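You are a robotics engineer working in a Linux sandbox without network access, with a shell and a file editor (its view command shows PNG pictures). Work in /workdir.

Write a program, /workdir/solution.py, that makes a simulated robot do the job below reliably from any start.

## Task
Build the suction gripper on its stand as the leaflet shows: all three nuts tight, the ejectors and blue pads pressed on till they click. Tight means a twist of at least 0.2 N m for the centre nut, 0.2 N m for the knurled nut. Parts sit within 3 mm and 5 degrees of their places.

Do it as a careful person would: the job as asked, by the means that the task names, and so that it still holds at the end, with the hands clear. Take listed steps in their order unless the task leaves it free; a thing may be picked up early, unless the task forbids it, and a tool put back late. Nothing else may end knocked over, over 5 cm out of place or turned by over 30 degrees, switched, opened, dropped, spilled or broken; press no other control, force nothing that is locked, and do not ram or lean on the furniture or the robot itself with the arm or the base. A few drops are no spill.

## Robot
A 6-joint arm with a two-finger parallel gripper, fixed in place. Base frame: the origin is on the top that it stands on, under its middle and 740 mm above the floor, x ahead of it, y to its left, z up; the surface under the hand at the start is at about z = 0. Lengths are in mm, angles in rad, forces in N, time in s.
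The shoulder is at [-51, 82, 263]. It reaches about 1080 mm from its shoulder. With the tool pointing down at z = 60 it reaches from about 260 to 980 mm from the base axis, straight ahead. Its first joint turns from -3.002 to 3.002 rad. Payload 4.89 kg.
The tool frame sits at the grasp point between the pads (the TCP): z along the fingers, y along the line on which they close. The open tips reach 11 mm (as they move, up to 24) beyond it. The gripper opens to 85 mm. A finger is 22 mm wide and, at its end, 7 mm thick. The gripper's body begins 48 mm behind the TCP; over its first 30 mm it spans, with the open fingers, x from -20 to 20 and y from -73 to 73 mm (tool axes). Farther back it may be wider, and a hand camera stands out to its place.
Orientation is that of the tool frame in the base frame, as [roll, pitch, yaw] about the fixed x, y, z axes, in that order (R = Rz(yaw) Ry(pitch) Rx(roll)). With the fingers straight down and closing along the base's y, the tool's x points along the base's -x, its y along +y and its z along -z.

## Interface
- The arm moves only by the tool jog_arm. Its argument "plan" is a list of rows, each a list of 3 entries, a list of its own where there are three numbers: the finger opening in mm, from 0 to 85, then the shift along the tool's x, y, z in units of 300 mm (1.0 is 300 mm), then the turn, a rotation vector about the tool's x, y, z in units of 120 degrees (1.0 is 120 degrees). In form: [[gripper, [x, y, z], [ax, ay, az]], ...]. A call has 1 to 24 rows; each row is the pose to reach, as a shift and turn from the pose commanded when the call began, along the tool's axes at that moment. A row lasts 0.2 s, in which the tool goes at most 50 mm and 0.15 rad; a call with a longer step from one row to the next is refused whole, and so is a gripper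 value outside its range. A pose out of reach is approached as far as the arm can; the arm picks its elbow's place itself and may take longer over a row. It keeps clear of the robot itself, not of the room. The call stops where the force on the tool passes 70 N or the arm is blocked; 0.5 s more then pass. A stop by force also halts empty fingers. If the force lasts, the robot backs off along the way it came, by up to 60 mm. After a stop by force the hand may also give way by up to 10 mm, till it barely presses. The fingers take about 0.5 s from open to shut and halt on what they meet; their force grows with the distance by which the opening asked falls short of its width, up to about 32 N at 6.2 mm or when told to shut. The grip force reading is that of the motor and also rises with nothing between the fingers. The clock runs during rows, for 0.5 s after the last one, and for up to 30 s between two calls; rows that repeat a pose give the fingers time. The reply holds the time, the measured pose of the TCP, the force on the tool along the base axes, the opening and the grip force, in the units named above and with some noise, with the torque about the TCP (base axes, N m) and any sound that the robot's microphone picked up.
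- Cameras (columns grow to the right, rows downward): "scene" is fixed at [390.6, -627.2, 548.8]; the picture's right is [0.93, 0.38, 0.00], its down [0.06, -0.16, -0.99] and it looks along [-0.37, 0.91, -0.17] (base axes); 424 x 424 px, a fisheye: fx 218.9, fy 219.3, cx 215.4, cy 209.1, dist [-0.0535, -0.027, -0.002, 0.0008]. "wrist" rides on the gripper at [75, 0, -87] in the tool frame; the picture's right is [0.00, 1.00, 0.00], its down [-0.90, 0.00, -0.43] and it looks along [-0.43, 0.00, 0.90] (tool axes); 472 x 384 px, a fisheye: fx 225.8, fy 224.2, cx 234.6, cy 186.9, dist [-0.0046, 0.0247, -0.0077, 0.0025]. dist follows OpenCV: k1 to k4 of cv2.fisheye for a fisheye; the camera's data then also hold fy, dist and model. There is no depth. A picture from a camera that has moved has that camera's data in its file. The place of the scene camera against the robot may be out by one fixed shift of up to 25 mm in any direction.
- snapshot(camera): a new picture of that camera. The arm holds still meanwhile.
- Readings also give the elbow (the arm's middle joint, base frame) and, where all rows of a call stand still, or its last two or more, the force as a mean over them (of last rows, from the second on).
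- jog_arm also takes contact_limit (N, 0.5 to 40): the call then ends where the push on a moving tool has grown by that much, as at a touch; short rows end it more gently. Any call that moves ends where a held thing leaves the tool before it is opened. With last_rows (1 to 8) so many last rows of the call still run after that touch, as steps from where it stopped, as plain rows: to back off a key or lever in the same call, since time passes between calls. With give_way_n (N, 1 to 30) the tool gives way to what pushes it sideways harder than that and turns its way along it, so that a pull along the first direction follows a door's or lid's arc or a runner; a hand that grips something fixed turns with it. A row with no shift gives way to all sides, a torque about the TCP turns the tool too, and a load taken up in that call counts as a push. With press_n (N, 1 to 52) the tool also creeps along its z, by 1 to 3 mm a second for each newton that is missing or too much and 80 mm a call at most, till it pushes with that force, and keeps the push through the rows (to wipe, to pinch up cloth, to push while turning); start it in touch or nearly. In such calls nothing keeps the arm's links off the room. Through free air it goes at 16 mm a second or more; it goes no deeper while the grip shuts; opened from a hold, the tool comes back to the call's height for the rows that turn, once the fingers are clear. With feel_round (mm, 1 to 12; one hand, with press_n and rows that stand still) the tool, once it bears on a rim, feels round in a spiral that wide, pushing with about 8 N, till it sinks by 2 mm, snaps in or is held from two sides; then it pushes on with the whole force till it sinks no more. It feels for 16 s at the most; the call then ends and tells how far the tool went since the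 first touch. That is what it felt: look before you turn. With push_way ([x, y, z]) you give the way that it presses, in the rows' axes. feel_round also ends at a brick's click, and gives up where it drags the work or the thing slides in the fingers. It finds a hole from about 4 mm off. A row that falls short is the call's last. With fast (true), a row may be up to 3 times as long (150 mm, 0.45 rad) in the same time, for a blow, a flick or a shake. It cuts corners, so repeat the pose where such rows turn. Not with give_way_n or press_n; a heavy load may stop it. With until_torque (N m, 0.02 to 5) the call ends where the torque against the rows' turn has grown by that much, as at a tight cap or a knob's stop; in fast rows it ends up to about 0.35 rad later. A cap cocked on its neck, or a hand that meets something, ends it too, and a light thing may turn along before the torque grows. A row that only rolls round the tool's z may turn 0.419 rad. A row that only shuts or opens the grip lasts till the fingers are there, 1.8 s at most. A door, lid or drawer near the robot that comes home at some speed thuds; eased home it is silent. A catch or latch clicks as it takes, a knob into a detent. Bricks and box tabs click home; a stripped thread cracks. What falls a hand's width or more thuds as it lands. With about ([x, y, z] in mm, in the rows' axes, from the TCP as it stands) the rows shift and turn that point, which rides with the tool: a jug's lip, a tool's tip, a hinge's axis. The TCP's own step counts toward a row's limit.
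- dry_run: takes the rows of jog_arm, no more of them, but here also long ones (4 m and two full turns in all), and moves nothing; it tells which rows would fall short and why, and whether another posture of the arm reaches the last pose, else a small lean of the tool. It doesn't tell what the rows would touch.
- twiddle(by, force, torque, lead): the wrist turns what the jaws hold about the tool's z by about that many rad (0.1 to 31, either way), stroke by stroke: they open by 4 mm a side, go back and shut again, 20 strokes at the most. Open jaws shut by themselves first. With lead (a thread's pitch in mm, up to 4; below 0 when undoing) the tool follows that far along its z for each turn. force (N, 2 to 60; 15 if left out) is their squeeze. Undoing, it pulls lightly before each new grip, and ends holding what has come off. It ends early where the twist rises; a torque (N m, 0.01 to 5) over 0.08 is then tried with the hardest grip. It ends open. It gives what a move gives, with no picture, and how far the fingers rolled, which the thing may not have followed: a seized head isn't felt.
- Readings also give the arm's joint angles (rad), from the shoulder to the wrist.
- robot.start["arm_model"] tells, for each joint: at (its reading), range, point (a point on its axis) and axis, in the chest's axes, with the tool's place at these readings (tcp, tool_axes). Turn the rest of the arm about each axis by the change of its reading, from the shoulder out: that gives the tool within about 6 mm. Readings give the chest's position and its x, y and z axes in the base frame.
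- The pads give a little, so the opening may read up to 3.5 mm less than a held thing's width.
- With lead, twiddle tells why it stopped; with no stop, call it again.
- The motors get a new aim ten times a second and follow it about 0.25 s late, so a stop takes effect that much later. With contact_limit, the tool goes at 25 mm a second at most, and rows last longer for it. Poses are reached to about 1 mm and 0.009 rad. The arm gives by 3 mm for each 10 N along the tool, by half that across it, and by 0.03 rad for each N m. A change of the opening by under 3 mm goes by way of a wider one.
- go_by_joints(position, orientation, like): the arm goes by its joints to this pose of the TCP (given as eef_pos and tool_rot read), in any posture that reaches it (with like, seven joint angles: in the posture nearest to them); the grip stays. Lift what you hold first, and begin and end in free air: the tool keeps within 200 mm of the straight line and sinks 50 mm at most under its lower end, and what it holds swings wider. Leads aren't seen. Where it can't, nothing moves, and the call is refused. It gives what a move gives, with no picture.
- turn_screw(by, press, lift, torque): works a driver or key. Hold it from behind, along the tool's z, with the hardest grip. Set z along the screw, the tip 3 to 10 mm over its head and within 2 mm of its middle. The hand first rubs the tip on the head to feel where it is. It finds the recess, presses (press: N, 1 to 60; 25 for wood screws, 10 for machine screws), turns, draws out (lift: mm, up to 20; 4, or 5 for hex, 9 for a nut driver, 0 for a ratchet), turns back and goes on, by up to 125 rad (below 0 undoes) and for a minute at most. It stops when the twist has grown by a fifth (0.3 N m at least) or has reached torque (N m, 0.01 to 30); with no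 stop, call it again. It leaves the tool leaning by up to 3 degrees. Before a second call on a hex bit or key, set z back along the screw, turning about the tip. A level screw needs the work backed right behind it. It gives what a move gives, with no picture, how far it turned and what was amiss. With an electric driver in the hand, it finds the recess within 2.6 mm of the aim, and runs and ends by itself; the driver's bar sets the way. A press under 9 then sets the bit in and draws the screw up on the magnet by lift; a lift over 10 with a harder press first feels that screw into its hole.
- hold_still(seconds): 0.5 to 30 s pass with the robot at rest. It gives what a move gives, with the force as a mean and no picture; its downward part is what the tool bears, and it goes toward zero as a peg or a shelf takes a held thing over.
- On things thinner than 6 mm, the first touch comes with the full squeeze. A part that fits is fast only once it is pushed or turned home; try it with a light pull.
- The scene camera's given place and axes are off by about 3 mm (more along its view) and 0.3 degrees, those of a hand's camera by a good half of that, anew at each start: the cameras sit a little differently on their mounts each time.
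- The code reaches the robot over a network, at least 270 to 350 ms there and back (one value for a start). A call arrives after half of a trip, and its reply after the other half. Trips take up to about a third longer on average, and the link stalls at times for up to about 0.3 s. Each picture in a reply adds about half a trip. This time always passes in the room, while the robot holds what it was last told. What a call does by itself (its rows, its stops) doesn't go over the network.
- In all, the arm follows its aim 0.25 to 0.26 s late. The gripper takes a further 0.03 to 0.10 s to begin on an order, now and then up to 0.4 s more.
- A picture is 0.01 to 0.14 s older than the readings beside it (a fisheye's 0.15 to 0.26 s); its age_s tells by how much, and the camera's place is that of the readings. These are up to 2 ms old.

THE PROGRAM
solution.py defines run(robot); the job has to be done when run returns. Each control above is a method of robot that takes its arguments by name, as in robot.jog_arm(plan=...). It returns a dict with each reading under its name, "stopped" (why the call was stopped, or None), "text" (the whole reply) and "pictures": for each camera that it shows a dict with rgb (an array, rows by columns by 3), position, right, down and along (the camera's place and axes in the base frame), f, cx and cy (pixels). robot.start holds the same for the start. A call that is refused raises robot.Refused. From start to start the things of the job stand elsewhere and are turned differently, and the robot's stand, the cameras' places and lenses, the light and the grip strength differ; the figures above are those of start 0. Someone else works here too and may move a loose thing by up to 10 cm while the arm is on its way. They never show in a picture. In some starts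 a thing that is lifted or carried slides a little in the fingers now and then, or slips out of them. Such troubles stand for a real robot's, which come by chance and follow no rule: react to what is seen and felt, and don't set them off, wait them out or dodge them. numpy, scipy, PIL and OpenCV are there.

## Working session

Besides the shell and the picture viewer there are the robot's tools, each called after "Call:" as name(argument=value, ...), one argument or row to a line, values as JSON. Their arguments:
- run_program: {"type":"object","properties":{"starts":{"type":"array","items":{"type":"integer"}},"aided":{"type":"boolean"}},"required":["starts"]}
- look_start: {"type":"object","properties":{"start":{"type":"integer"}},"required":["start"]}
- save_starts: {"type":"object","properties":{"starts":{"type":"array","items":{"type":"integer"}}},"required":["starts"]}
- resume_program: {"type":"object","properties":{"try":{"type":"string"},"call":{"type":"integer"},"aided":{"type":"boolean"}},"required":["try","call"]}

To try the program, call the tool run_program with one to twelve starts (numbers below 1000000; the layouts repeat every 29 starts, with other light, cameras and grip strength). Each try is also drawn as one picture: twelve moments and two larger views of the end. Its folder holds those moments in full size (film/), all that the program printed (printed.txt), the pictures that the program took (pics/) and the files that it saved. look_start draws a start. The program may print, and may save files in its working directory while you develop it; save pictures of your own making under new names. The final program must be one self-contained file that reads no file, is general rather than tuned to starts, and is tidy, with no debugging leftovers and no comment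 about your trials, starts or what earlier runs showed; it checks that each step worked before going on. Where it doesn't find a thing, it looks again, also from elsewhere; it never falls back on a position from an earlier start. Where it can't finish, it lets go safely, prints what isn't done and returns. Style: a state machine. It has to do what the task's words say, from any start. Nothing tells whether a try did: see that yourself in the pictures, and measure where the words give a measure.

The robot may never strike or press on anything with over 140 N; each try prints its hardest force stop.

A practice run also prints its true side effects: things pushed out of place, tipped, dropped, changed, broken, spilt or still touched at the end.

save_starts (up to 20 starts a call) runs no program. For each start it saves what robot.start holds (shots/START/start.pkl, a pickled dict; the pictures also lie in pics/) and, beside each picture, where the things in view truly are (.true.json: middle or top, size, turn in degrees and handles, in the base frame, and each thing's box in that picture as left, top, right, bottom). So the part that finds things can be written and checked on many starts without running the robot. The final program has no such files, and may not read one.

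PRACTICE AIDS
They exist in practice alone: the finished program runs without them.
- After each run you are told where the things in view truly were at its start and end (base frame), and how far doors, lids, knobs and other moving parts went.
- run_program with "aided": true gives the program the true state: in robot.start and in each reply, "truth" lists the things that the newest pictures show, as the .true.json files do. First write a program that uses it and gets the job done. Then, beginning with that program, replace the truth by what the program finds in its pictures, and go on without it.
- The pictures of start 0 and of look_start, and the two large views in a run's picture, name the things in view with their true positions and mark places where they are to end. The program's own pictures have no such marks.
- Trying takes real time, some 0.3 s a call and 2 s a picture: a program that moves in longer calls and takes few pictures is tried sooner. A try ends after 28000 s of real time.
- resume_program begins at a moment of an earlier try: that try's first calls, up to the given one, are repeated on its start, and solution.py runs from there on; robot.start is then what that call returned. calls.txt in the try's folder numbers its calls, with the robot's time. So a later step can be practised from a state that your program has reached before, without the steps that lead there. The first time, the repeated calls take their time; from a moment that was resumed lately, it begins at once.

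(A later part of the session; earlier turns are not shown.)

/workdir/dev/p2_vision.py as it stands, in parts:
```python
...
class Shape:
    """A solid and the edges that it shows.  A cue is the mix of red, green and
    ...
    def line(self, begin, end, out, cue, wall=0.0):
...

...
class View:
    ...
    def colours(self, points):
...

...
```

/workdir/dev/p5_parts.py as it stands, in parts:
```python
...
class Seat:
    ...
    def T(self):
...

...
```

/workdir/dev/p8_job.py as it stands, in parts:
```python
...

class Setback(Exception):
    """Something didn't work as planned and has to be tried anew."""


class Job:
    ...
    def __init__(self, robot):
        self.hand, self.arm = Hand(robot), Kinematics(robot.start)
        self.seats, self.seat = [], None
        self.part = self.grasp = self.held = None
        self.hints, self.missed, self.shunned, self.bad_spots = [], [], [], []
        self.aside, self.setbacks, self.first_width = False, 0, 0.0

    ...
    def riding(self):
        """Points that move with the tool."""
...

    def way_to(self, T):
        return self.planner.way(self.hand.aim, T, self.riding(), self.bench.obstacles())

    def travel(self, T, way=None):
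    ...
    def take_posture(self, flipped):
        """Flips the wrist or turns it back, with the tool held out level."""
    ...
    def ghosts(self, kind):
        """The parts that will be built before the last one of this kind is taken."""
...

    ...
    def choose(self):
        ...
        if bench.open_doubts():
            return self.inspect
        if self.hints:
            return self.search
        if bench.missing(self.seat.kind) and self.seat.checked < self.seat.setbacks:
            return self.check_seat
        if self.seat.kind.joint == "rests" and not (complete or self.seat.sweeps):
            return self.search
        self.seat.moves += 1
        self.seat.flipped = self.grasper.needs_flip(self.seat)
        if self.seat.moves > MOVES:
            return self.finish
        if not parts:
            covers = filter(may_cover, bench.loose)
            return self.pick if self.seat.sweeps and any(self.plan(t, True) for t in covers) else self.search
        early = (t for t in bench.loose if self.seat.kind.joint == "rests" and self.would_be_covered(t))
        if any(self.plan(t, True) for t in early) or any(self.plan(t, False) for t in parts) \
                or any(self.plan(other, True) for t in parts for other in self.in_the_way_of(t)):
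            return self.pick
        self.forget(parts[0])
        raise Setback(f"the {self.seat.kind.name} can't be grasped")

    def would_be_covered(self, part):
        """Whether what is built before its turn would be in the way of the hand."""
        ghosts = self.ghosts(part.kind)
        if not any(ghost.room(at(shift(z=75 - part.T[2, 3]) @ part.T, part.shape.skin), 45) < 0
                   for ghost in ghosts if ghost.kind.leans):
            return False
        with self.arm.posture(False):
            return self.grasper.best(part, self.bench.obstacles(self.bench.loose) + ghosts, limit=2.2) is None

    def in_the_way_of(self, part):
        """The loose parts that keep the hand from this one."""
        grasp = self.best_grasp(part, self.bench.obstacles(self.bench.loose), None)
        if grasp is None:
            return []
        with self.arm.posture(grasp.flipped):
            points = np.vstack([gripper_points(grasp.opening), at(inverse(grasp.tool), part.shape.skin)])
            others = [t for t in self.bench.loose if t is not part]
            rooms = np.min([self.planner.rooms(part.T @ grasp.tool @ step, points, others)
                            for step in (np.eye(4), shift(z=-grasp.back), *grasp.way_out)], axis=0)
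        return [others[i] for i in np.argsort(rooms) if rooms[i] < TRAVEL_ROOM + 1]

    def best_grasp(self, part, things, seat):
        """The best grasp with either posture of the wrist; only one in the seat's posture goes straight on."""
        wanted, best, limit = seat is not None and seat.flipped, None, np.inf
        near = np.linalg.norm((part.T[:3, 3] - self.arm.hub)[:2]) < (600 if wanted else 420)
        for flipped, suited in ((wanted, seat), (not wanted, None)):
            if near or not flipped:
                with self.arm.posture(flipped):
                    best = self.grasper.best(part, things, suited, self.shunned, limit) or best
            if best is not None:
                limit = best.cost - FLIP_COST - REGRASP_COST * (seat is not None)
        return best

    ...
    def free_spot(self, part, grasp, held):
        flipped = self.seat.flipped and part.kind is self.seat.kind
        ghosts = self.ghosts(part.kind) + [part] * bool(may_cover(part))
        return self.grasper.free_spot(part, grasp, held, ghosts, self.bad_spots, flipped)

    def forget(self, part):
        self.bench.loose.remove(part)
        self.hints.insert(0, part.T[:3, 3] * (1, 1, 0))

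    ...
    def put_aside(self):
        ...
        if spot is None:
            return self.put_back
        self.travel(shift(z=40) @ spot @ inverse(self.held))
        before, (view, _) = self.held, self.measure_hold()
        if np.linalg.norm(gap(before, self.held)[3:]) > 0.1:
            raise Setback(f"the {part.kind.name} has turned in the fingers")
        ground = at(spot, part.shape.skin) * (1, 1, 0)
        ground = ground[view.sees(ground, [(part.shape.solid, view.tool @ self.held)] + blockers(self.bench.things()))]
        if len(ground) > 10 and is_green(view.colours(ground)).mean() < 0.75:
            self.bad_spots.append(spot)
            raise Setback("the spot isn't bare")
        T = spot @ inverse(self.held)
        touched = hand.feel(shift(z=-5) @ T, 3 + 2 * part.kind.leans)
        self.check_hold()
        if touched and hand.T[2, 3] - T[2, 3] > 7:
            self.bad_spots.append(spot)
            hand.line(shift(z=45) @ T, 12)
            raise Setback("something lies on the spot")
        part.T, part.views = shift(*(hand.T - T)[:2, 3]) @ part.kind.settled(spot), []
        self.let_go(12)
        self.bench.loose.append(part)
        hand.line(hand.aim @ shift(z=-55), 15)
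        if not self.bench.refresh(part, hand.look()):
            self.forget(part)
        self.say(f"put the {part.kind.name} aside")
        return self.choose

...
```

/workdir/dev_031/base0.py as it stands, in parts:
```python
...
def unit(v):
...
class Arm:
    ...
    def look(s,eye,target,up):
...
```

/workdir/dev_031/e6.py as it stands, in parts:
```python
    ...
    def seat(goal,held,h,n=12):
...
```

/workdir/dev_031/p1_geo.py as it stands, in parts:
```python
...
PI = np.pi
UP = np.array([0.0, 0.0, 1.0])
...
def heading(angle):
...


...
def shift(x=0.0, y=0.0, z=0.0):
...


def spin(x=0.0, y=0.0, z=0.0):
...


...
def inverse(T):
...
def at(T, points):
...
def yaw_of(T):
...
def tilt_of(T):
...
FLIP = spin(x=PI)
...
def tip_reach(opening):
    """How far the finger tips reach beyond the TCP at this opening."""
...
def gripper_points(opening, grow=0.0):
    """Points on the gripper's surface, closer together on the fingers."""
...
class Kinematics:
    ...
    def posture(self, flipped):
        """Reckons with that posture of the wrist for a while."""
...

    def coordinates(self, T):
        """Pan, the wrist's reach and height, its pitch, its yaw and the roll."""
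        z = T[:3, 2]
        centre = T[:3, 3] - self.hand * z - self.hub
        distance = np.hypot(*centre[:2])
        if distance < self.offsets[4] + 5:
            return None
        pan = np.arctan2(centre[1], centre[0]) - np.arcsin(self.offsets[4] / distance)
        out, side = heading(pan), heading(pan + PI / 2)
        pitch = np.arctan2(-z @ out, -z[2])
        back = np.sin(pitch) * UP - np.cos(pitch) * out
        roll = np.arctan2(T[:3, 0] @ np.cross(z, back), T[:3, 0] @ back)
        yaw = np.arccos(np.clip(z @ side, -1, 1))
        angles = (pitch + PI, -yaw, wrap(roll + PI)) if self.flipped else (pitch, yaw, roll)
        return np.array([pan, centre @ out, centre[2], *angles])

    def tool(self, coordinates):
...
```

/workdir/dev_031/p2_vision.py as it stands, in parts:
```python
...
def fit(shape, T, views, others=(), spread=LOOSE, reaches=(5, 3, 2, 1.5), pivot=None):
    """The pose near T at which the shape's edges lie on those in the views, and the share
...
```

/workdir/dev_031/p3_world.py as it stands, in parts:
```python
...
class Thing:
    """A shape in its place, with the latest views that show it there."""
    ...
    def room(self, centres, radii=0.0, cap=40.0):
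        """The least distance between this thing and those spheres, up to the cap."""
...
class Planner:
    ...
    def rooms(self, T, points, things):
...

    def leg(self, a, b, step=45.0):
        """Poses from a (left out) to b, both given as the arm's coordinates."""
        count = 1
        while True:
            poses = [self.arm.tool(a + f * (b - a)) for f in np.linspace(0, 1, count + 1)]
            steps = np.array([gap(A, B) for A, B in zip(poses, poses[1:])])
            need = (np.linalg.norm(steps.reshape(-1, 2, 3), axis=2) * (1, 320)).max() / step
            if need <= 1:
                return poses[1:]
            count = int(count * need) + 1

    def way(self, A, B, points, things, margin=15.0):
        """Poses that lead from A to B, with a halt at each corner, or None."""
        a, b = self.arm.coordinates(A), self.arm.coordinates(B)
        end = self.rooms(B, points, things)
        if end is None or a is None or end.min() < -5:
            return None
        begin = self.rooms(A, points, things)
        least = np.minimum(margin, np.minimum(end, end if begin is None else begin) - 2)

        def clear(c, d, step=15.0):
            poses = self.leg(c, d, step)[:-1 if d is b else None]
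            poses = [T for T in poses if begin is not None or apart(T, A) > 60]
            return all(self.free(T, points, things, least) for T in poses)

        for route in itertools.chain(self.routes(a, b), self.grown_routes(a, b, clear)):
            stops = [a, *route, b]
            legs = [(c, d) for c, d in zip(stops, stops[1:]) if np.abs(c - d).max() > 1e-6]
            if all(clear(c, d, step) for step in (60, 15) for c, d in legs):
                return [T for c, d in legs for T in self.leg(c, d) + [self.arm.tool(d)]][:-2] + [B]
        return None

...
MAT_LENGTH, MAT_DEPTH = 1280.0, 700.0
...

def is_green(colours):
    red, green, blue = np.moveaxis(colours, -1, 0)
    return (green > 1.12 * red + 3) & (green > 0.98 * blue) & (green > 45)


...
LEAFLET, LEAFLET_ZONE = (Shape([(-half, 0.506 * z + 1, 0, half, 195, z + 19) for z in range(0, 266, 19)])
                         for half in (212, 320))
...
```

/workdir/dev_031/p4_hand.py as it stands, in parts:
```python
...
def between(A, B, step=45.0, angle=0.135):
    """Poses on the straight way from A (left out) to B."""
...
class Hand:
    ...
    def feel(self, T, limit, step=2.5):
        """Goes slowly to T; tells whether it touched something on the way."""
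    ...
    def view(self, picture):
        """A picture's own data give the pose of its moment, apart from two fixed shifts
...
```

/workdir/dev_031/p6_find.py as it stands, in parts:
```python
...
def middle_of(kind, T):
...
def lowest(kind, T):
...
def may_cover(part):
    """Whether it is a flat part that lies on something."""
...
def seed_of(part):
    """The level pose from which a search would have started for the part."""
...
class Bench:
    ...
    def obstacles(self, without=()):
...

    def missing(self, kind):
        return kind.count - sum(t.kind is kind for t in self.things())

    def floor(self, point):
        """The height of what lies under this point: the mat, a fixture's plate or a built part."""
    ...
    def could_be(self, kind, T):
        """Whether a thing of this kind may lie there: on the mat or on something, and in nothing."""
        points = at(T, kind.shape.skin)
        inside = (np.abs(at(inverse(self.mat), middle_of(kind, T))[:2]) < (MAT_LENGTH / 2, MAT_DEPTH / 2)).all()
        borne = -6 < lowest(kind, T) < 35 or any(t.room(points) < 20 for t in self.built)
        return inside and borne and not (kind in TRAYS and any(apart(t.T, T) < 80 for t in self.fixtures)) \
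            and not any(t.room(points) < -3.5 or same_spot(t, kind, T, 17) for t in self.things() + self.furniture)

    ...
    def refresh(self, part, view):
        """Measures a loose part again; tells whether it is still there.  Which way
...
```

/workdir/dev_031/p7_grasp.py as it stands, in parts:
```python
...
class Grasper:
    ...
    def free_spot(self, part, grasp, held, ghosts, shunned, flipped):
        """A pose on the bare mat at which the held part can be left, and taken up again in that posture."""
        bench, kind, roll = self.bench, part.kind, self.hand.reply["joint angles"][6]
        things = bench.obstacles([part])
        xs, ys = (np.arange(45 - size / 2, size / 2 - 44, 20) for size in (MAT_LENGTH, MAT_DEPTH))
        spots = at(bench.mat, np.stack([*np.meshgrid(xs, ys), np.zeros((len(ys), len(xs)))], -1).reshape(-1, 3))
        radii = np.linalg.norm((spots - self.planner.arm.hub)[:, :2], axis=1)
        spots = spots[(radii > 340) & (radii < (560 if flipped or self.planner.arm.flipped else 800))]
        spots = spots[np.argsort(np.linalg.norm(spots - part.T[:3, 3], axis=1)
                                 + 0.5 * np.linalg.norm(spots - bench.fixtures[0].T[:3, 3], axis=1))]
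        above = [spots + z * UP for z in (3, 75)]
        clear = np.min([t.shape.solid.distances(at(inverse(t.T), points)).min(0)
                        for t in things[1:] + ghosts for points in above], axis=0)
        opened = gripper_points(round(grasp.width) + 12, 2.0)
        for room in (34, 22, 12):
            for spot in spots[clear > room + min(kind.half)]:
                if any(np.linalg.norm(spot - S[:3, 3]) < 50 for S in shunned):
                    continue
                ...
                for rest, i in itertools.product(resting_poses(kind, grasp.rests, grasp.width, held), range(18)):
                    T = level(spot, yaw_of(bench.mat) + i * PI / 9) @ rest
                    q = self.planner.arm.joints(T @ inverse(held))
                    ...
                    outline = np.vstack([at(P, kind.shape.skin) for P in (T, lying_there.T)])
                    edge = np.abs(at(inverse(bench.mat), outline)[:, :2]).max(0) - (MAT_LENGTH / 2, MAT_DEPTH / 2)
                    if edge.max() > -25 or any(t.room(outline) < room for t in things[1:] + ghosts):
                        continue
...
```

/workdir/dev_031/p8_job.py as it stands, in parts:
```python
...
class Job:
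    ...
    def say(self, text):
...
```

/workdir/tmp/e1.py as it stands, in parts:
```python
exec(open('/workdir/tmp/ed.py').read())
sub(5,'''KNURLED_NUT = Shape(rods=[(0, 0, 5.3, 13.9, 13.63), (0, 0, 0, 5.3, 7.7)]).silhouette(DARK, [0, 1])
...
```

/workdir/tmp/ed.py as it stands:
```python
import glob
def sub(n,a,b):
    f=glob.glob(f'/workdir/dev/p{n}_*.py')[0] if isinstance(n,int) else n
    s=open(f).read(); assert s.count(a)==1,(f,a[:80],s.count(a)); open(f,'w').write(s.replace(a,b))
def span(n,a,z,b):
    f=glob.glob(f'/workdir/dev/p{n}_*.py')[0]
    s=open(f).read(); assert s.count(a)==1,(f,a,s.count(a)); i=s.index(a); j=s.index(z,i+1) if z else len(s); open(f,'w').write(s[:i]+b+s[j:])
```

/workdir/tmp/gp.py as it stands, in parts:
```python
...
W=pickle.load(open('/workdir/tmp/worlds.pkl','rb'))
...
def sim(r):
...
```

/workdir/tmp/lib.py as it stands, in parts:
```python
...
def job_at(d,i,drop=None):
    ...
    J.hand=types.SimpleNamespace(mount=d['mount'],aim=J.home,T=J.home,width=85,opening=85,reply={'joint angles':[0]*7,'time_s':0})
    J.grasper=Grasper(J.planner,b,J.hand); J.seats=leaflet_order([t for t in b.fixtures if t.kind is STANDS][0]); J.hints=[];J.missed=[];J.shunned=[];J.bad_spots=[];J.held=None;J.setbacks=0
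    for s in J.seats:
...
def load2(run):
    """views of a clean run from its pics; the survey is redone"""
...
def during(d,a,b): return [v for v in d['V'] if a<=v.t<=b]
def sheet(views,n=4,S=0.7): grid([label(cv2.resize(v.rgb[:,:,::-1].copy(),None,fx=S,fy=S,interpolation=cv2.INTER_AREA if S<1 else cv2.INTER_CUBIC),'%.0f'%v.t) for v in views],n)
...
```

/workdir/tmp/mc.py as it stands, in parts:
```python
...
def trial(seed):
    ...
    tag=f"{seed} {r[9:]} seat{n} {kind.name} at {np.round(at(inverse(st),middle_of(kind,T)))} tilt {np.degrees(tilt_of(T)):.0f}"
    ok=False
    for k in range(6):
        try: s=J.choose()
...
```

```bash
cd /workdir; cat > tmp/e32.py <<'E'
exec(open('/workdir/tmp/ed.py').read())
# 1 far parts
span(8,'''        ghosts = self.ghosts(part.kind)
        if not any(''','''        with self.arm.posture(False):''','''        ghosts, above = self.ghosts(part.kind), at(shift(z=75 - part.T[2, 3]) @ part.T, part.shape.skin)
        if self.arm.radius(part.T[:3, 3]) < 850 and not any(g.room(above, 45) < 0 for g in ghosts if g.kind.leans):
            return False
''')
sub(8,"near = np.linalg.norm((part.T[:3, 3] - self.arm.hub)[:2]) < (600","near = self.arm.radius(part.T[:3, 3]) < (600")
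sub(7,"radii = np.linalg.norm((spots - self.planner.arm.hub)[:, :2], axis=1)","radii = self.planner.arm.radius(spots)")
sub(1,'''    def coordinates(self, T):''','''    def radius(self, points):
        return np.linalg.norm((points - self.hub)[..., :2], axis=-1)

    def coordinates(self, T):''')
# 2 refresh
sub(6,"if better > fit(kind.shape, T, views, others, play, (3, 2, 1.5))[1] + margin \\","if better > fit(kind.shape, T, views, others, (4, 4, 2, FIXED, FIXED, 0.15), (3, 2, 1.5))[1] + margin \\")
sub(8,"if not self.bench.refresh(part, hand.look()):\n            self.forget(part)","if not self.bench.refresh(part, hand.look()) or self.seat.setbacks > 2:\n            self.forget(part)")
# 3b bare
sub(3,"def is_green(colours):","def is_green(colours, darkest=45):")
sub(3,"(green > 45)","(green > darkest)")
sub(8,"if len(ground) > 10 and is_green(view.colours(ground)).mean() < 0.75:","if len(ground) > 10 and is_green(view.colours(ground), 20).mean() < 0.7 - 0.2 * len(self.bad_spots):")
sub(8,'''        self.say(f"put the {part.kind.name} aside")''','''        self.bad_spots = []
        self.say(f"put the {part.kind.name} aside")''')
# 4 chords
sub(3,'''    def leg(self, a, b, step=45.0):''','''    def on_leg(self, a, b, share):
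        """The pose that far from a to b.  The wrist goes straight, but not near the base."""
        c = a + share * (b - a)
        chord = (1 - share) * a[1] * heading(a[0]) + share * b[1] * heading(b[0])
        c[1] = max(np.linalg.norm(chord), min(c[1], 400))
        return self.arm.tool(c)

    def leg(self, a, b, step=45.0):''')
sub(3,"poses = [self.arm.tool(a + f * (b - a)) for f in np.linspace(0, 1, count + 1)]","poses = [self.on_leg(a, b, share) for share in np.linspace(0, 1, count + 1)]")
sub(3,"def way(self, A, B, points, things, margin=15.0):","def way(self, A, B, points, things, pace, margin=15.0):")
sub(3,"for T in self.leg(c, d) + [self.arm.tool(d)]]","for T in self.leg(c, d, pace) + [self.arm.tool(d)]]")
sub(8,"        return self.planner.way(self.hand.aim, T, self.riding(), self.bench.obstacles())","        pace = 45.0 if self.held is None else 30.0\n        return self.planner.way(self.hand.aim, T, self.riding(), self.bench.obstacles(), pace)")
sub(7,'''        spots = spots[np.argsort(np.linalg.norm(spots - part.T[:3, 3], axis=1)
                                 + 0.5 * np.linalg.norm(spots - bench.fixtures[0].T[:3, 3], axis=1))]''','''        spots = spots[np.argsort(np.linalg.norm(spots - part.T[:3, 3], axis=1) - 2 * np.minimum(bench.inset(spots), 150)
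                                 + 0.5 * np.linalg.norm(spots - bench.fixtures[0].T[:3, 3], axis=1))]''')
sub(7,'''                    edge = np.abs(at(inverse(bench.mat), outline)[:, :2]).max(0) - (MAT_LENGTH / 2, MAT_DEPTH / 2)
                    if edge.max() > -25 or any(''','''                    if bench.inset(outline).min() < 25 or any(''')
sub(6,'''    def missing(self, kind):''','''    def inset(self, points):
        """How far the points are inside the mat's edge."""
        return ((MAT_LENGTH / 2, MAT_DEPTH / 2) - np.abs(at(inverse(self.mat), points)[..., :2])).min(-1)

    def missing(self, kind):''')
sub(6,'''        points = at(T, kind.shape.skin)
        inside = (np.abs(at(inverse(self.mat), middle_of(kind, T))[:2]) < (MAT_LENGTH / 2, MAT_DEPTH / 2)).all()
''','''        points, inside = at(T, kind.shape.skin), self.inset(middle_of(kind, T)) > 0
''')
E
python3 tmp/e32.py && export OMP_NUM_THREADS=1 && time python3 tmp/gp.py 2>&1 | cut -c1-230 | head -40
```

```text
011_start1 cpu 6 rows 451 ['missing flange adapter', 'missing cross beam', 'missing centre nut', 'missing pad plate', 'missing pad plate', 'regrasp eject3.3', 'regrasp pad4.3']
010_start0 cpu 13 rows 710 ['EARLY pad p1.1', 'EARLY pad3.3', 'EARLY pad0.0', 'EARLY pad0.0', 'EARLY eject4.9', 'FLIP', 'regrasp centr0.0', 'unflip', 'FLIP', 'regrasp pad p0.1', 'unflip']
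011_start4 cpu 10 rows 634 ['EARLY pad3.6', 'EARLY pad3.3', 'EARLY pad3.5', 'EARLY eject3.3', 'EARLY centr0.0', 'cross1.2', 'eject1.2']
011_start2 cpu 22 rows 642 ['EARLY pad3.3', 'EARLY pad0.0', 'EARLY pad3.3', 'EARLY eject0.1', 'regrasp cross5.1', 'FLIP', 'regrasp centr0.9', 'unflip', 'FLIP', 'regrasp pad p0.3', 'unflip']
011_start5 cpu 10 rows 634 ['EARLY pad3.3', 'EARLY pad0.0', 'EARLY pad5.1', 'EARLY eject3.3', 'EARLY eject0.0', 'centr1.0']
011_start7 cpu 13 rows 660 ['EARLY pad p5.3', 'EARLY pad3.3', 'EARLY pad0.0', 'EARLY pad1.6', 'EARLY pad0.0', 'EARLY eject0.1', 'EARLY knurl0.0', 'FLIP', 'unflip']
010_start6 cpu 25 rows 745 ['EARLY pad0.0', 'EARLY pad0.0', 'EARLY pad0.0', 'EARLY eject3.6', 'FLIP', 'regrasp centr0.0', 'unflip', 'FLIP', 'EARLY pad p7.1', 'unflip', 'regrasp pad p3.4', 'regrasp knurl5.1']
011_start8 cpu 9 rows 682 ['EARLY pad p0.6', 'EARLY pad0.0', 'EARLY eject0.1', 'EARLY centr0.0', 'cross5.9', 'regrasp knurl3.3', 'regrasp knurl3.3', 'eject1.4', 'eject1.9', 'regrasp pad0.0', 'FLIP', 'unflip']
011_start9 cpu 8 rows 632 ['EARLY pad p1.1', 'EARLY pad0.0', 'EARLY pad0.0', 'EARLY pad0.7', 'EARLY knurl0.0']
011_start10 cpu 9 rows 588 ['EARLY pad p0.1', 'EARLY pad0.0', 'EARLY eject0.0', 'regrasp knurl5.2']
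010_start11 cpu 10 rows 618 ['EARLY pad4.4', 'EARLY pad0.0', 'EARLY pad4.5', 'EARLY eject3.3', 'EARLY knurl0.0', 'EARLY knurl0.0']
011_start12 cpu 10 rows 627 ['EARLY pad p0.0', 'EARLY pad0.0', 'EARLY pad3.6', 'EARLY pad0.0', 'EARLY pad0.0', 'EARLY eject3.3', 'EARLY knurl0.0']
011_start14 cpu 7 rows 637 ['EARLY pad p0.0', 'EARLY pad p2.5', 'EARLY pad4.4', 'EARLY pad0.0', 'pad1.2', 'pad1.1']
011_start15 cpu 13 rows 782 ['EARLY pad p0.2', 'EARLY pad3.6', 'EARLY pad0.0', 'EARLY pad0.0', 'EARLY pad0.0', 'EARLY pad0.0', 'EARLY pad4.3', 'EARLY eject0.0', 'knurl1.4']
012_start16 cpu 8 rows 631 ['EARLY pad p0.0', 'EARLY pad0.0', 'EARLY pad3.5', 'EARLY eject0.0', 'FLIP', 'regrasp knurl0.0', 'unflip', 'pad1.1']
012_start17 cpu 10 rows 765 ['EARLY pad p0.2', 'EARLY pad3.3', 'EARLY pad0.0', 'EARLY pad0.0', 'EARLY eject4.7', 'EARLY eject0.1', 'EARLY knurl0.1']
012_start18 cpu 10 rows 589 ['EARLY pad4.3', 'EARLY pad3.5', 'EARLY pad0.0', 'EARLY pad0.0', 'EARLY pad0.0']
012_start20 cpu 6 rows 432 ['missing flange adapter', 'missing cross beam', 'missing pad plate', 'missing pad plate', 'missing knurled nut', 'missing knurled nut', 'pad1.1', 'regrasp pad4.5']
012_start19 cpu 9 rows 645 ['EARLY pad0.0', 'EARLY pad3.5', 'EARLY pad4.7', 'EARLY pad3.5', 'FLIP', 'regrasp pad p6.5', 'unflip', 'regrasp knurl3.3', 'eject1.5']
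012_start21 cpu 10 rows 715 ['EARLY pad p1.9', 'EARLY pad3.6', 'EARLY pad0.0', 'EARLY pad2.6', 'EARLY pad0.0', 'FLIP', 'regrasp centr0.0', 'unflip', 'regrasp pad p3.5', 'FLIP', 'regrasp knurl0.0', 'unflip']
012_start22 cpu 11 rows 582 ['missing flange adapter', 'missing cross beam', 'regrasp centr3.3', 'missing pad plate', 'missing pad plate', 'regrasp knurl6.7', 'missing knurled nut', 'regrasp eject3.6', 'regrasp pad4.8']
012_start23 cpu 10 rows 889 ['EARLY pad p2.4', 'EARLY pad3.3', 'FLIP', 'regrasp centr0.0', 'unflip', 'FLIP', 'regrasp knurl0.0', 'unflip', 'regrasp pad0.0', 'FLIP', 'unflip', 'regrasp pad0.0', 'FLIP', 'unflip']
012_start24 cpu 10 rows 703 ['EARLY pad p0.0', 'EARLY pad3.5', 'EARLY pad0.0', 'EARLY pad0.0', 'EARLY eject0.0', 'regrasp centr7.4', 'FLIP', 'regrasp pad p0.9', 'unflip']
012_start25 cpu 11 rows 598 ['FLIP', 'EARLY pad p0.2', 'unflip', 'EARLY pad0.0', 'EARLY pad0.0', 'EARLY eject3.9', 'FLIP', 'EARLY knurl0.0', 'unflip', 'pad1.5']
012_start26 cpu 8 rows 611 ['EARLY pad p0.1', 'EARLY pad0.0', 'EARLY pad0.0', 'EARLY pad1.0', 'EARLY eject0.1']
012_start27 cpu 8 rows 566 ['EARLY pad p0.0', 'EARLY pad0.0', 'FLIP', 'regrasp knurl0.0', 'unflip']
010_start28 cpu 12 rows 673 ['EARLY pad4.3', 'EARLY pad0.0', 'EARLY pad0.0', 'EARLY pad0.1', 'EARLY pad9.1', 'EARLY eject0.0', 'EARLY knurl0.0', 'EARLY knurl0.0', 'regrasp pad6.5']
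011_start32 cpu 13 rows 699 ['EARLY pad3.5', 'EARLY pad3.5', 'EARLY pad0.0', 'EARLY pad0.0', 'EARLY pad0.0', 'pad p2.0', 'FLIP', 'regrasp pad p0.2', 'unflip', 'regrasp pad3.3']
real	2m36.825s
user	5m1.497s
sys	0m0.235s
```

```bash
cd /workdir; export OMP_NUM_THREADS=1; cat > tmp/t1.py <<'E'
exec(open('/workdir/tmp/gp.py').read().split("if __name__")[0])
d=load2('031_start303')
W['x_start13']=dict(start=d['start'],M=d['mat'],L=d['leaflet'],things=d['things'][:d['n']+1])
print([(n,T[:3,3].round()) for n,T in d['things'][d['n']:]])
sim('x_start13')
d=load2('031_start298')
V=during(d,440,480); print([v.t for v in V]); sheet(V[:4],2,1.2)
E
python3 tmp/t1.py | cut -c1-600
```

```text
[('pad', array([860., 302.,  -0.])), ('pad', array([656., 325.,   0.])), ('pad', array([664., 510.,  -0.])), ('ejector', array([677., 597.,  -0.]))]
x_start13 cpu 6 rows 383 ['missing flange adapter', 'missing cross beam', 'missing pad plate', 'missing pad plate', 'regrasp knurl6.0', 'missing ejector', 'regrasp pad3.6', 'pad1.0', 'regrasp pad3.5', 'regrasp pad4.7', 'missing pad', 'missing pad']
[446.0, 448.9, 456.4, 459.3, 462.2, 464.4, 472.6, 475.5]
```

View /workdir/tmp/a.png

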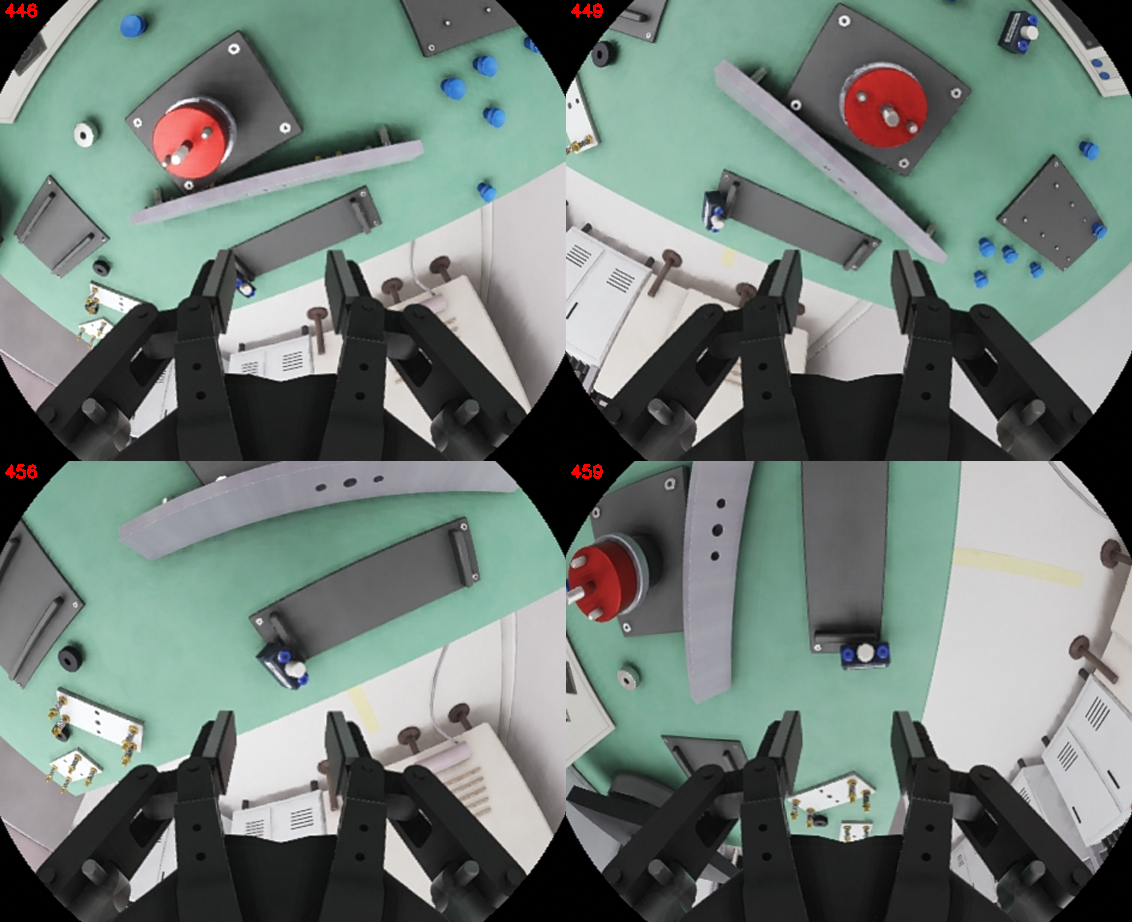

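```bash
cd /workdir; export OMP_NUM_THREADS=1; time timeout 550 python3 tmp/mc.py 0 240 > tmp/mc_a.txt 2>&1; grep -c ^ok tmp/mc_a.txt; grep -v ^ok tmp/mc_a.txt | cut -c1-170 | head -70
```

```text
163
BAD  38 7 seat6 knurled nut at [84. 30.  4.] tilt 180 ["FAIL the knurled nut can't be grasped"] cpu 3
BAD  46 16 seat15 pad at [-86.  27.   5.] tilt 180 ["FAIL the pad can't be grasped"] cpu 3
BAD  49 1 seat5 knurled nut at [-41.  27.  14.] tilt 180 ["FAIL the knurled nut can't be grasped"] cpu 9
BAD  67 23 seat5 knurled nut at [  5. -45.  22.] tilt 41 ["FAIL the knurled nut can't be grasped"] cpu 2
BAD  74 6 seat15 pad at [65. 40. 20.] tilt 73 ["FAIL the pad can't be grasped"] cpu 1
BAD  86 28 seat8 ejector at [ 43. -29.  19.] tilt 90 ["FAIL the ejector can't be grasped"] cpu 1
BAD  101 9 seat16 pad at [109.  24.  12.] tilt 88 ["FAIL the pad can't be grasped"] cpu 0
BAD  117 4 seat15 pad at [ 36. -33.  20.] tilt 88 ["FAIL the pad can't be grasped"] cpu 2
BAD  120 10 seat13 pad at [-95.  37.  10.] tilt 73 ["FAIL the pad can't be grasped"] cpu 1
BAD  121 8 seat8 ejector at [122.  17.   8.] tilt 90 ['pad0.0', '0>0', 'pad0.0', '0>0', 'pad0.0', '0>0', 'pad0.0', '0>0', 'pad0.0', '0>0', 'pad0.0', '0>0'] cpu 7
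BAD  133 16 seat16 pad at [-53.  17.  16.] tilt 180 ["FAIL the pad can't be grasped"] cpu 4
BAD  137 15 seat15 pad at [-25.  29.  20.] tilt 73 ["FAIL the pad can't be grasped"] cpu 2
BAD  140 19 seat9 pad at [ 80. -57.   9.] tilt 88 ["FAIL the pad can't be grasped"] cpu 1
BAD  148 2 seat8 ejector at [91. 37.  8.] tilt 90 ["FAIL the ejector can't be grasped"] cpu 0
BAD  160 1 seat7 ejector at [-54.  31.  19.] tilt 90 ["FAIL the ejector can't be grasped"] cpu 1
BAD  208 26 seat16 pad at [-109.   13.   10.] tilt 88 ["FAIL the pad can't be grasped"] cpu 0
BAD  211 5 seat6 knurled nut at [-110.   31.   12.] tilt 41 ["FAIL the knurled nut can't be grasped"] cpu 1
BAD  210 8 seat11 pad at [-32.  26.  25.] tilt 0 ["FAIL the pad can't be grasped"] cpu 5
BAD  213 5 seat9 pad at [-34. -25.  20.] tilt 73 ["FAIL the pad can't be grasped"] cpu 1
BAD  216 32 seat15 pad at [-59.  18.  20.] tilt 73 ["FAIL the pad can't be grasped"] cpu 1
BAD  217 22 seat15 pad at [91. 32.  9.] tilt 73 ["FAIL the pad can't be grasped"] cpu 0
BAD  221 11 seat6 knurled nut at [153.  38.  12.] tilt 41 ["FAIL the knurled nut can't be grasped"] cpu 1
BAD  234 14 seat13 pad at [-84. -41.   9.] tilt 88 ["FAIL the pad can't be grasped"] cpu 1
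multiprocessing.pool.RemoteTraceback: 
"""
Traceback (most recent call last):
  File "/workdir/tmp/mc.py", line 27, in trial
    g,p=J.grasp,J.part; T=p.T@g.tool; H.opening=H.width=g.opening
        ^^^^^^^
AttributeError: 'Job' object has no attribute 'grasp'. Did you mean: 'grasper'?
"""

The above exception was the direct cause of the following exception:

Traceback (most recent call last):
  File "/workdir/tmp/mc.py", line 39, in <module>
    with mp.Pool(2) as p: p.map(trial,range(int(sys.argv[1]),int(sys.argv[2])),1)
                          ~~~~~^^^^^^^^^^^^^^^^^^^^^^^^^^^^^^^^^^^^^^^^^^^^^^^^^^
AttributeError: 'Job' object has no attribute 'grasp'
real	3m52.101s
user	7m39.532s
sys	0m0.156s
```

```bash
cd /workdir; export OMP_NUM_THREADS=1; cat > tmp/e33.py <<'E'
exec(open('/workdir/tmp/ed.py').read())
open('/workdir/dev/p7_grasp.py','a').write('''
    def shoves(self, part, things):
        """Level shifts that bring the part into more open space without meeting anything, the best first."""
        kind, skin, options = part.kind, at(part.T, part.shape.skin), []
        column = middle_of(kind, part.T) + np.outer((25, 50, 75), UP)
        least = [min(t.room(skin), 0.5) - 1.0 for t in things]
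        count, unit_length = (4, 35) if kind.leans else (12, 18)

        def openness(way):
            return min(t.room(column + way, cap=90) for t in things[1:] if t.shape.solid.high[2] + t.T[2, 3] > 45)

        for i in range(count):
            for way in np.outer((1, 2, 3, 4), unit_length * heading(yaw_of(seed_of(part)) + 2 * PI * i / count)):
                if self.bench.inset(skin + way).min() < 40 or any(t.room(skin + way) < r for t, r in zip(things, least)):
                    break
                options.append((0.1 * np.linalg.norm(way) - openness(way), len(options), way))
        return [way for score, _, way in sorted(options) if -score > openness(0)]

    def push(self, part, shunned):
        """Poses of the shut fingers that push the part into the open: over its side, at its side and at the end."""
        things, free, points = self.bench.obstacles([part]), self.planner.free, gripper_points(0, 1.0)
        middle, bottom, tips = middle_of(part.kind, part.T), lowest(part.kind, part.T), shift(z=-tip_reach(0))
        turns = [spin(z=i * PI / 6) @ spin(y=lean) @ FLIP @ spin(z=j * PI / 2) @ tips
                 for lean in (0, 0.45, 0.8, 1.05, 1.25, 1.4) for i in range(12) for j in range(4 if lean else 1)]
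        poses = [shift(*middle[:2], max(bottom, 0) + height - at(T, points)[:, 2].min()) @ T
                 for T in turns for height in (3, 8, 13)]
        poses = [T for T in poses if part.room(at(T, points)) < -1.5 and free(T, points, things, 1.0)]
        for way, T in itertools.product(self.shoves(part, things), poses):
            along = unit(way)
            behind = next(s for s in range(8, 400, 4) if part.room(at(T, points) - s * along, cap=5) >= 5)
            begin = shift(*-behind * along) @ T
            over, end = begin @ shift(z=-60), shift(*way + 5 * along) @ begin
            if behind < max(part.kind.half) + 32 and not any(np.allclose(S, begin, atol=4) for S in shunned) \\
                    and free(over, points, things + [part], 6.0) \\
                    and all(free(P, points, things + [part], 1.0) for P in between(over, begin, 12)) \\
                    and all(free(P, points, things, 1.0) for P in between(begin, end, 8)):
                return over, begin, end
        return None
''')
sub(8,'''        self.forget(parts[0])
        raise Setback(f"the {self.seat.kind.name} can't be grasped")
''','''        self.part = parts[self.seat.setbacks % len(parts)]
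        return self.push_clear
''')
sub(8,'''    def forget(self, part):''','''    def push_clear(self):
        """Pushes a part that can't be grasped into the open, and has it looked for anew."""
        hand, part = self.hand, self.part
        with self.arm.posture(False):
            way = self.grasper.push(part, self.shunned)
        if way is not None:
            over, begin, end = way
            self.take_posture(False)
            hand.opening = 0.0
            self.travel(over)
            self.shunned.append(begin)
            if not hand.feel(begin, 5):
                hand.feel(end, 8)
                hand.line(begin, 12)
            hand.line(over, 12)
            part.T = shift(*(end - begin)[:3, 3] / 2) @ part.T
        self.forget(part)
        raise Setback(f"the {part.kind.name} " + ("can't be grasped" if way is None else "had to be pushed clear"))

    def forget(self, part):''')
sub(8,'''        return [others[i] for i in np.argsort(rooms)''','''        self.lane = [Thing(HAND_LANE, part.T @ grasp.tool)]
        return [others[i] for i in np.argsort(rooms)''')
sub(8,"ghosts = self.ghosts(part.kind) + [part] * bool(may_cover(part))","ghosts = self.ghosts(part.kind) + [part] * bool(may_cover(part)) + self.lane")
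sub(8,"        self.seat.moves += 1\n","        self.seat.moves, self.lane = self.seat.moves + 1, []\n")
sub(8,"self.hints, self.missed, self.shunned, self.bad_spots = [], [], [], []","self.hints, self.missed, self.shunned, self.bad_spots, self.lane = [], [], [], [], []")
sub(8,"\n\n\nclass Setback","\nHAND_LANE = Shape([(-55, -70, -320, 105, 70, 0)])   # the room that the hand needs behind a grasp\n\n\nclass Setback")
E
python3 tmp/e33.py
python3 - <<'E'
s=open('/workdir/tmp/mc.py').read()
s=s.replace("        g,p=J.grasp,J.part;","""        if s==J.push_clear:
            p=J.part; w=J.grasper.push(p,[])
            if w is None: out.append('NOPUSH %d'%len(J.grasper.shoves(p,b.obstacles([p])))); break
            H.opening=H.width=0
            if J.way_to(w[0]) is None: out.append('NOWAY')
            v=(w[2]-w[1])[:3,3]; v-=5*unit(v); p.T=shift(*v)@p.T; p.T=shift(z=b.floor(middle_of(p.kind,p.T))-lowest(p.kind,p.T))@p.T
            out.append('push %s lean %d'%(np.round(v@st[:3,:3])[:2],180-np.degrees(tilt_of(w[1])))); continue
        g,p=J.grasp,J.part;""")
s=s.replace("    ok=False\n","    ok=False; J.lane=[]\n    for s in J.seats: s.sweeps=1\n").replace("range(6)","range(9)")
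s=s.replace("p.map(trial,range(int(sys.argv[1]),int(sys.argv[2])),1)","p.map(trial,range(int(sys.argv[1]),int(sys.argv[2])) if sys.argv[1]!='l' else list(map(int,sys.argv[2].split(','))),1)")
open('/workdir/tmp/mc.py','w').write(s)
E
sed -i 's/J.bad_spots=\[\];/J.bad_spots=[];J.lane=[];/' tmp/gp.py tmp/lib.py
L=$(grep ^BAD tmp/mc_a.txt | awk '{printf "%s,",$2}' | sed 's/,$//'); echo $L > tmp/bad.txt; time python3 tmp/mc.py l $L 2>&1 | cut -c1-250 | head -40
```

```text
BAD  38 7 seat6 knurled nut at [84. 30.  4.] tilt 180 ['NOPUSH 2'] cpu 2
BAD  46 16 seat15 pad at [-86.  27.   5.] tilt 180 ['NOPUSH 5'] cpu 3
ok   67 23 seat5 knurled nut at [  5. -45.  22.] tilt 41 ['push [-59. -42.] lean 60', 'knurl4.8', '19>37', 'knurl0.0'] cpu 4
BAD  74 6 seat15 pad at [65. 40. 20.] tilt 73 ['NOPUSH 17'] cpu 1
BAD  86 28 seat8 ejector at [ 43. -29.  19.] tilt 90 ['NOPUSH 14'] cpu 2
BAD  49 1 seat5 knurled nut at [-41.  27.  14.] tilt 180 ['NOPUSH 19'] cpu 7
BAD  101 9 seat16 pad at [109.  24.  12.] tilt 88 ['NOPUSH 14'] cpu 1
BAD  120 10 seat13 pad at [-95.  37.  10.] tilt 73 ['NOPUSH 17'] cpu 1
ok   117 4 seat15 pad at [ 36. -33.  20.] tilt 88 ['push [-61. -39.] lean 60', 'pad17.0', '17>17', 'pad5.8', '19>68', 'pad0.0'] cpu 5
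ok   121 8 seat8 ejector at [122.  17.   8.] tilt 90 ['pad0.0', '0>0', 'eject15.1', '68>68', 'eject5.7', '29>60', 'eject2.0'] cpu 5
BAD  137 15 seat15 pad at [-25.  29.  20.] tilt 73 ['NOPUSH 18'] cpu 2
BAD  133 16 seat16 pad at [-53.  17.  16.] tilt 180 ['NOPUSH 21'] cpu 4
BAD  148 2 seat8 ejector at [91. 37.  8.] tilt 90 ['NOPUSH 6'] cpu 1
BAD  160 1 seat7 ejector at [-54.  31.  19.] tilt 90 ['NOPUSH 18'] cpu 1
ok   140 19 seat9 pad at [ 80. -57.   9.] tilt 88 ['push [-16. -51.] lean 45', 'pad11.6', '0>0', 'pad5.9', '19>68', 'pad0.0'] cpu 3
BAD  208 26 seat16 pad at [-109.   13.   10.] tilt 88 ['push [17.  6.] lean 60', 'NOPUSH 8'] cpu 2
BAD  211 5 seat6 knurled nut at [-110.   31.   12.] tilt 41 ['NOPUSH 19'] cpu 1
BAD  213 5 seat9 pad at [-34. -25.  20.] tilt 73 ['NOPUSH 19'] cpu 2
BAD  216 32 seat15 pad at [-59.  18.  20.] tilt 73 ['NOPUSH 23'] cpu 1
BAD  217 22 seat15 pad at [91. 32.  9.] tilt 73 ['NOPUSH 5'] cpu 1
BAD  210 8 seat11 pad at [-32.  26.  25.] tilt 0 ['NOPUSH 20'] cpu 6
ok   234 14 seat13 pad at [-84. -41.   9.] tilt 88 ['push [-49. -52.] lean 45', 'pad13.3', '19>19', 'pad7.4', '58>29', 'pad0.0'] cpu 3
ok   221 11 seat6 knurled nut at [153.  38.  12.] tilt 41 ['push [55. 47.] lean 45', 'knurl4.0', '9>40', 'knurl0.0'] cpu 12
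real	0m38.960s
user	1m9.545s
sys	0m0.093s
```

```bash
cd /workdir; export OMP_NUM_THREADS=1; cat > tmp/t2.py <<'E'
src=open('/workdir/tmp/mc.py').read().split("    ok=False")[0]+"    return J,part,tag\n"
sys_argv=__import__('sys').argv; A=sys_argv[1:]; del sys_argv[1:]
exec(src)
import collections
for seed in map(int,A[0].split(',')):
    J,part,tag=trial(seed); things=J.bench.obstacles([part]); points=gripper_points(0,1.0); mid=middle_of(part.kind,part.T); st=J.bench.fixtures[0].T
    C=collections.Counter(); good=[]
    for lean in (0.45,0.62,0.8,0.92,1.05,1.15,1.25,1.33,1.4):
      for i in range(24):
        for j in range(4):
          for back in (0,8):
            T=spin(z=yaw_of(st)+i*PI/12)@spin(y=lean)@FLIP@spin(z=j*PI/2)@shift(z=-tip_reach(0)-back)
            T=shift(*mid[:2],max(lowest(part.kind,part.T),0)+3-at(T,points)[:,2].min())@T
            hand=min(t.room(at(T,points)) for t in things)
            if hand<1: C['hand']+=1; continue
            r=J.planner.rooms(T,points,things)
            if r is None:
                with J.arm.posture(True): r=J.planner.rooms(T,points,things)
                if r is None: C['reach']+=1; continue
                if r.min()>=1: C['flipped ok']+=1; continue
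            if r.min()<1: t=things[r.argmin()]; C['arm:'+(t.kind.name if t.kind else 'table' if t is things[0] else 'leaflet' if t.shape is LEAFLET else 'furn')]+=1; continue
            good.append((lean,i*15,j,back))
    print(tag,'robot at',at(inverse(st),J.arm.hub)[:2].round(),'leaflet',at(inverse(st),J.bench.furniture[-1].T[:3,3])[:2].round(),dict(C),len(good),good[:8])
E
python3 tmp/t2.py 38,46,74,86,49,101,120,137,148,211,213,216,217 | cut -c1-420
```

```text
38 7 seat6 knurled nut at [84. 30.  4.] tilt 180 robot at [-457.  182.] leaflet [-94. 181.] {'hand': 1529, 'arm:leaflet': 66, 'reach': 91, 'arm:pad plate': 14, 'arm:pad tray': 1, 'arm:table': 27} 0 []
46 16 seat15 pad at [-86.  27.   5.] tilt 180 robot at [-457.  134.] leaflet [ 70. 200.] {'hand': 1467, 'arm:pad': 23, 'arm:cross beam': 5, 'arm:leaflet': 58, 'arm:table': 33, 'reach': 115, 'arm:furn': 13, 'arm:pad plate': 1} 13 [(0.8, 75, 0, 0), (0.8, 75, 0, 8), (0.8, 90, 0, 0), (0.8, 90, 0, 8), (0.92, 45, 3, 0), (0.92, 45, 3, 8), (0.92, 60, 1, 8), (0.92, 60, 3, 8)]
74 6 seat15 pad at [65. 40. 20.] tilt 73 robot at [-458.  133.] leaflet [-124.  169.] {'hand': 1511, 'arm:leaflet': 125, 'arm:pad': 20, 'arm:ejector': 19, 'reach': 33, 'arm:table': 10, 'arm:cross beam': 3, 'arm:pad plate': 3} 4 [(0.45, 90, 1, 8), (0.45, 90, 3, 8), (0.62, 75, 1, 0), (0.62, 75, 3, 0)]
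86 28 seat8 ejector at [ 43. -29.  19.] tilt 90 robot at [-458.  181.] leaflet [-56. 186.] {'hand': 1413, 'arm:pad plate': 31, 'arm:beam rest': 17, 'reach': 23, 'arm:table': 22} 222 [(0.45, 270, 1, 8), (0.45, 270, 3, 8), (0.62, 240, 1, 8), (0.62, 240, 3, 8), (0.62, 255, 0, 0), (0.62, 255, 0, 8), (0.62, 255, 1, 0), (0.62, 255, 1, 8)]
49 1 seat5 knurled nut at [-41.  27.  14.] tilt 180 robot at [-499.  215.] leaflet [102. 162.] {'hand': 1464, 'arm:leaflet': 129, 'flipped ok': 2, 'arm:pad plate': 14, 'reach': 106, 'arm:table': 8} 5 [(0.62, 60, 1, 8), (0.62, 60, 3, 8), (0.62, 105, 1, 8), (0.8, 120, 1, 8), (0.92, 45, 3, 8)]
101 9 seat16 pad at [109.  24.  12.] tilt 88 robot at [-509.  183.] leaflet [-96. 188.] {'hand': 1507, 'arm:leaflet': 40, 'arm:pad': 23, 'arm:pad tray': 6, 'arm:table': 25, 'arm:pad plate': 1, 'reach': 117} 9 [(0.92, 0, 2, 8), (0.92, 15, 2, 8), (0.92, 30, 2, 8), (1.05, 0, 2, 0), (1.05, 0, 2, 8), (1.05, 15, 2, 0), (1.05, 15, 2, 8), (1.05, 330, 2, 8)]
120 10 seat13 pad at [-95.  37.  10.] tilt 73 robot at [-509.  181.] leaflet [104. 171.] {'hand': 1409, 'arm:leaflet': 89, 'arm:pad': 27, 'arm:pad plate': 4, 'arm:cross beam': 9, 'reach': 114, 'arm:table': 44, 'arm:furn': 9, 'flipped ok': 10, 'arm:plate rack': 4} 9 [(0.92, 30, 3, 0), (0.92, 30, 3, 8), (0.92, 45, 1, 0), (0.92, 45, 3, 0), (0.92, 120, 2, 8), (1.05, 30, 3, 0), (1.05, 30, 3, 8), (1.15, 30, 3, 0)]
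137 15 seat15 pad at [-25.  29.  20.] tilt 73 robot at [-509.  183.] leaflet [ -4. 180.] {'hand': 1500, 'arm:pad': 3, 'arm:leaflet': 91, 'reach': 110, 'flipped ok': 2, 'arm:pad plate': 12, 'arm:table': 2} 8 [(0.62, 75, 0, 8), (0.62, 75, 2, 8), (0.62, 90, 0, 8), (0.62, 90, 1, 8), (0.62, 90, 2, 8), (0.62, 90, 3, 8), (0.62, 105, 1, 0), (0.62, 105, 1, 8)]
148 2 seat8 ejector at [91. 37.  8.] tilt 90 robot at [-552.  214.] leaflet [-20. 212.] {'hand': 1405, 'arm:pad plate': 11, 'reach': 167, 'arm:leaflet': 110, 'arm:table': 21, 'flipped ok': 1, 'arm:cross beam': 1, 'arm:pad tray': 1} 11 [(0.62, 90, 0, 8), (0.62, 90, 2, 0), (0.62, 90, 2, 8), (0.62, 105, 0, 8), (0.62, 105, 2, 0), (0.62, 105, 2, 8), (0.8, 60, 0, 8), (0.8, 75, 0, 0)]
211 5 seat6 knurled nut at [-110.   31.   12.] tilt 41 robot at [-508.  181.] leaflet [-127.  192.] {'hand': 1407, 'arm:leaflet': 80, 'arm:pad plate': 25, 'arm:plate rack': 12, 'flipped ok': 20, 'arm:table': 45, 'reach': 130} 9 [(0.62, 75, 0, 8), (0.62, 75, 2, 8), (0.62, 90, 2, 8), (0.8, 60, 0, 0), (1.05, 210, 2, 8), (1.15, 225, 2, 8), (1.25, 225, 2, 0), (1.25, 225, 2, 8)]
213 5 seat9 pad at [-34. -25.  20.] tilt 73 robot at [-508.  181.] leaflet [-127.  192.] {'hand': 1505, 'arm:pad plate': 13, 'arm:beam rest': 13, 'arm:table': 25, 'reach': 16} 156 [(0.62, 270, 1, 8), (0.62, 270, 3, 8), (0.8, 240, 3, 8), (0.8, 255, 1, 0), (0.8, 255, 1, 8), (0.8, 255, 3, 0), (0.8, 255, 3, 8), (0.8, 270, 0, 8)]
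216 32 seat15 pad at [-59.  18.  20.] tilt 73 robot at [-551.  218.] leaflet [-119.  175.] {'hand': 1513, 'arm:leaflet': 79, 'flipped ok': 2, 'arm:pad plate': 5, 'reach': 114, 'arm:table': 10} 5 [(0.8, 60, 1, 8), (0.8, 60, 3, 8), (1.05, 45, 3, 8), (1.15, 270, 2, 8), (1.25, 270, 2, 8)]
217 22 seat15 pad at [91. 32.  9.] tilt 73 robot at [-500.  215.] leaflet [ 21. 212.] {'hand': 1436, 'arm:pad': 20, 'arm:leaflet': 78, 'reach': 139, 'arm:table': 36, 'arm:pad plate': 13, 'arm:pad tray': 3} 3 [(0.8, 75, 0, 0), (0.8, 75, 0, 8), (1.05, 0, 2, 8)]
```

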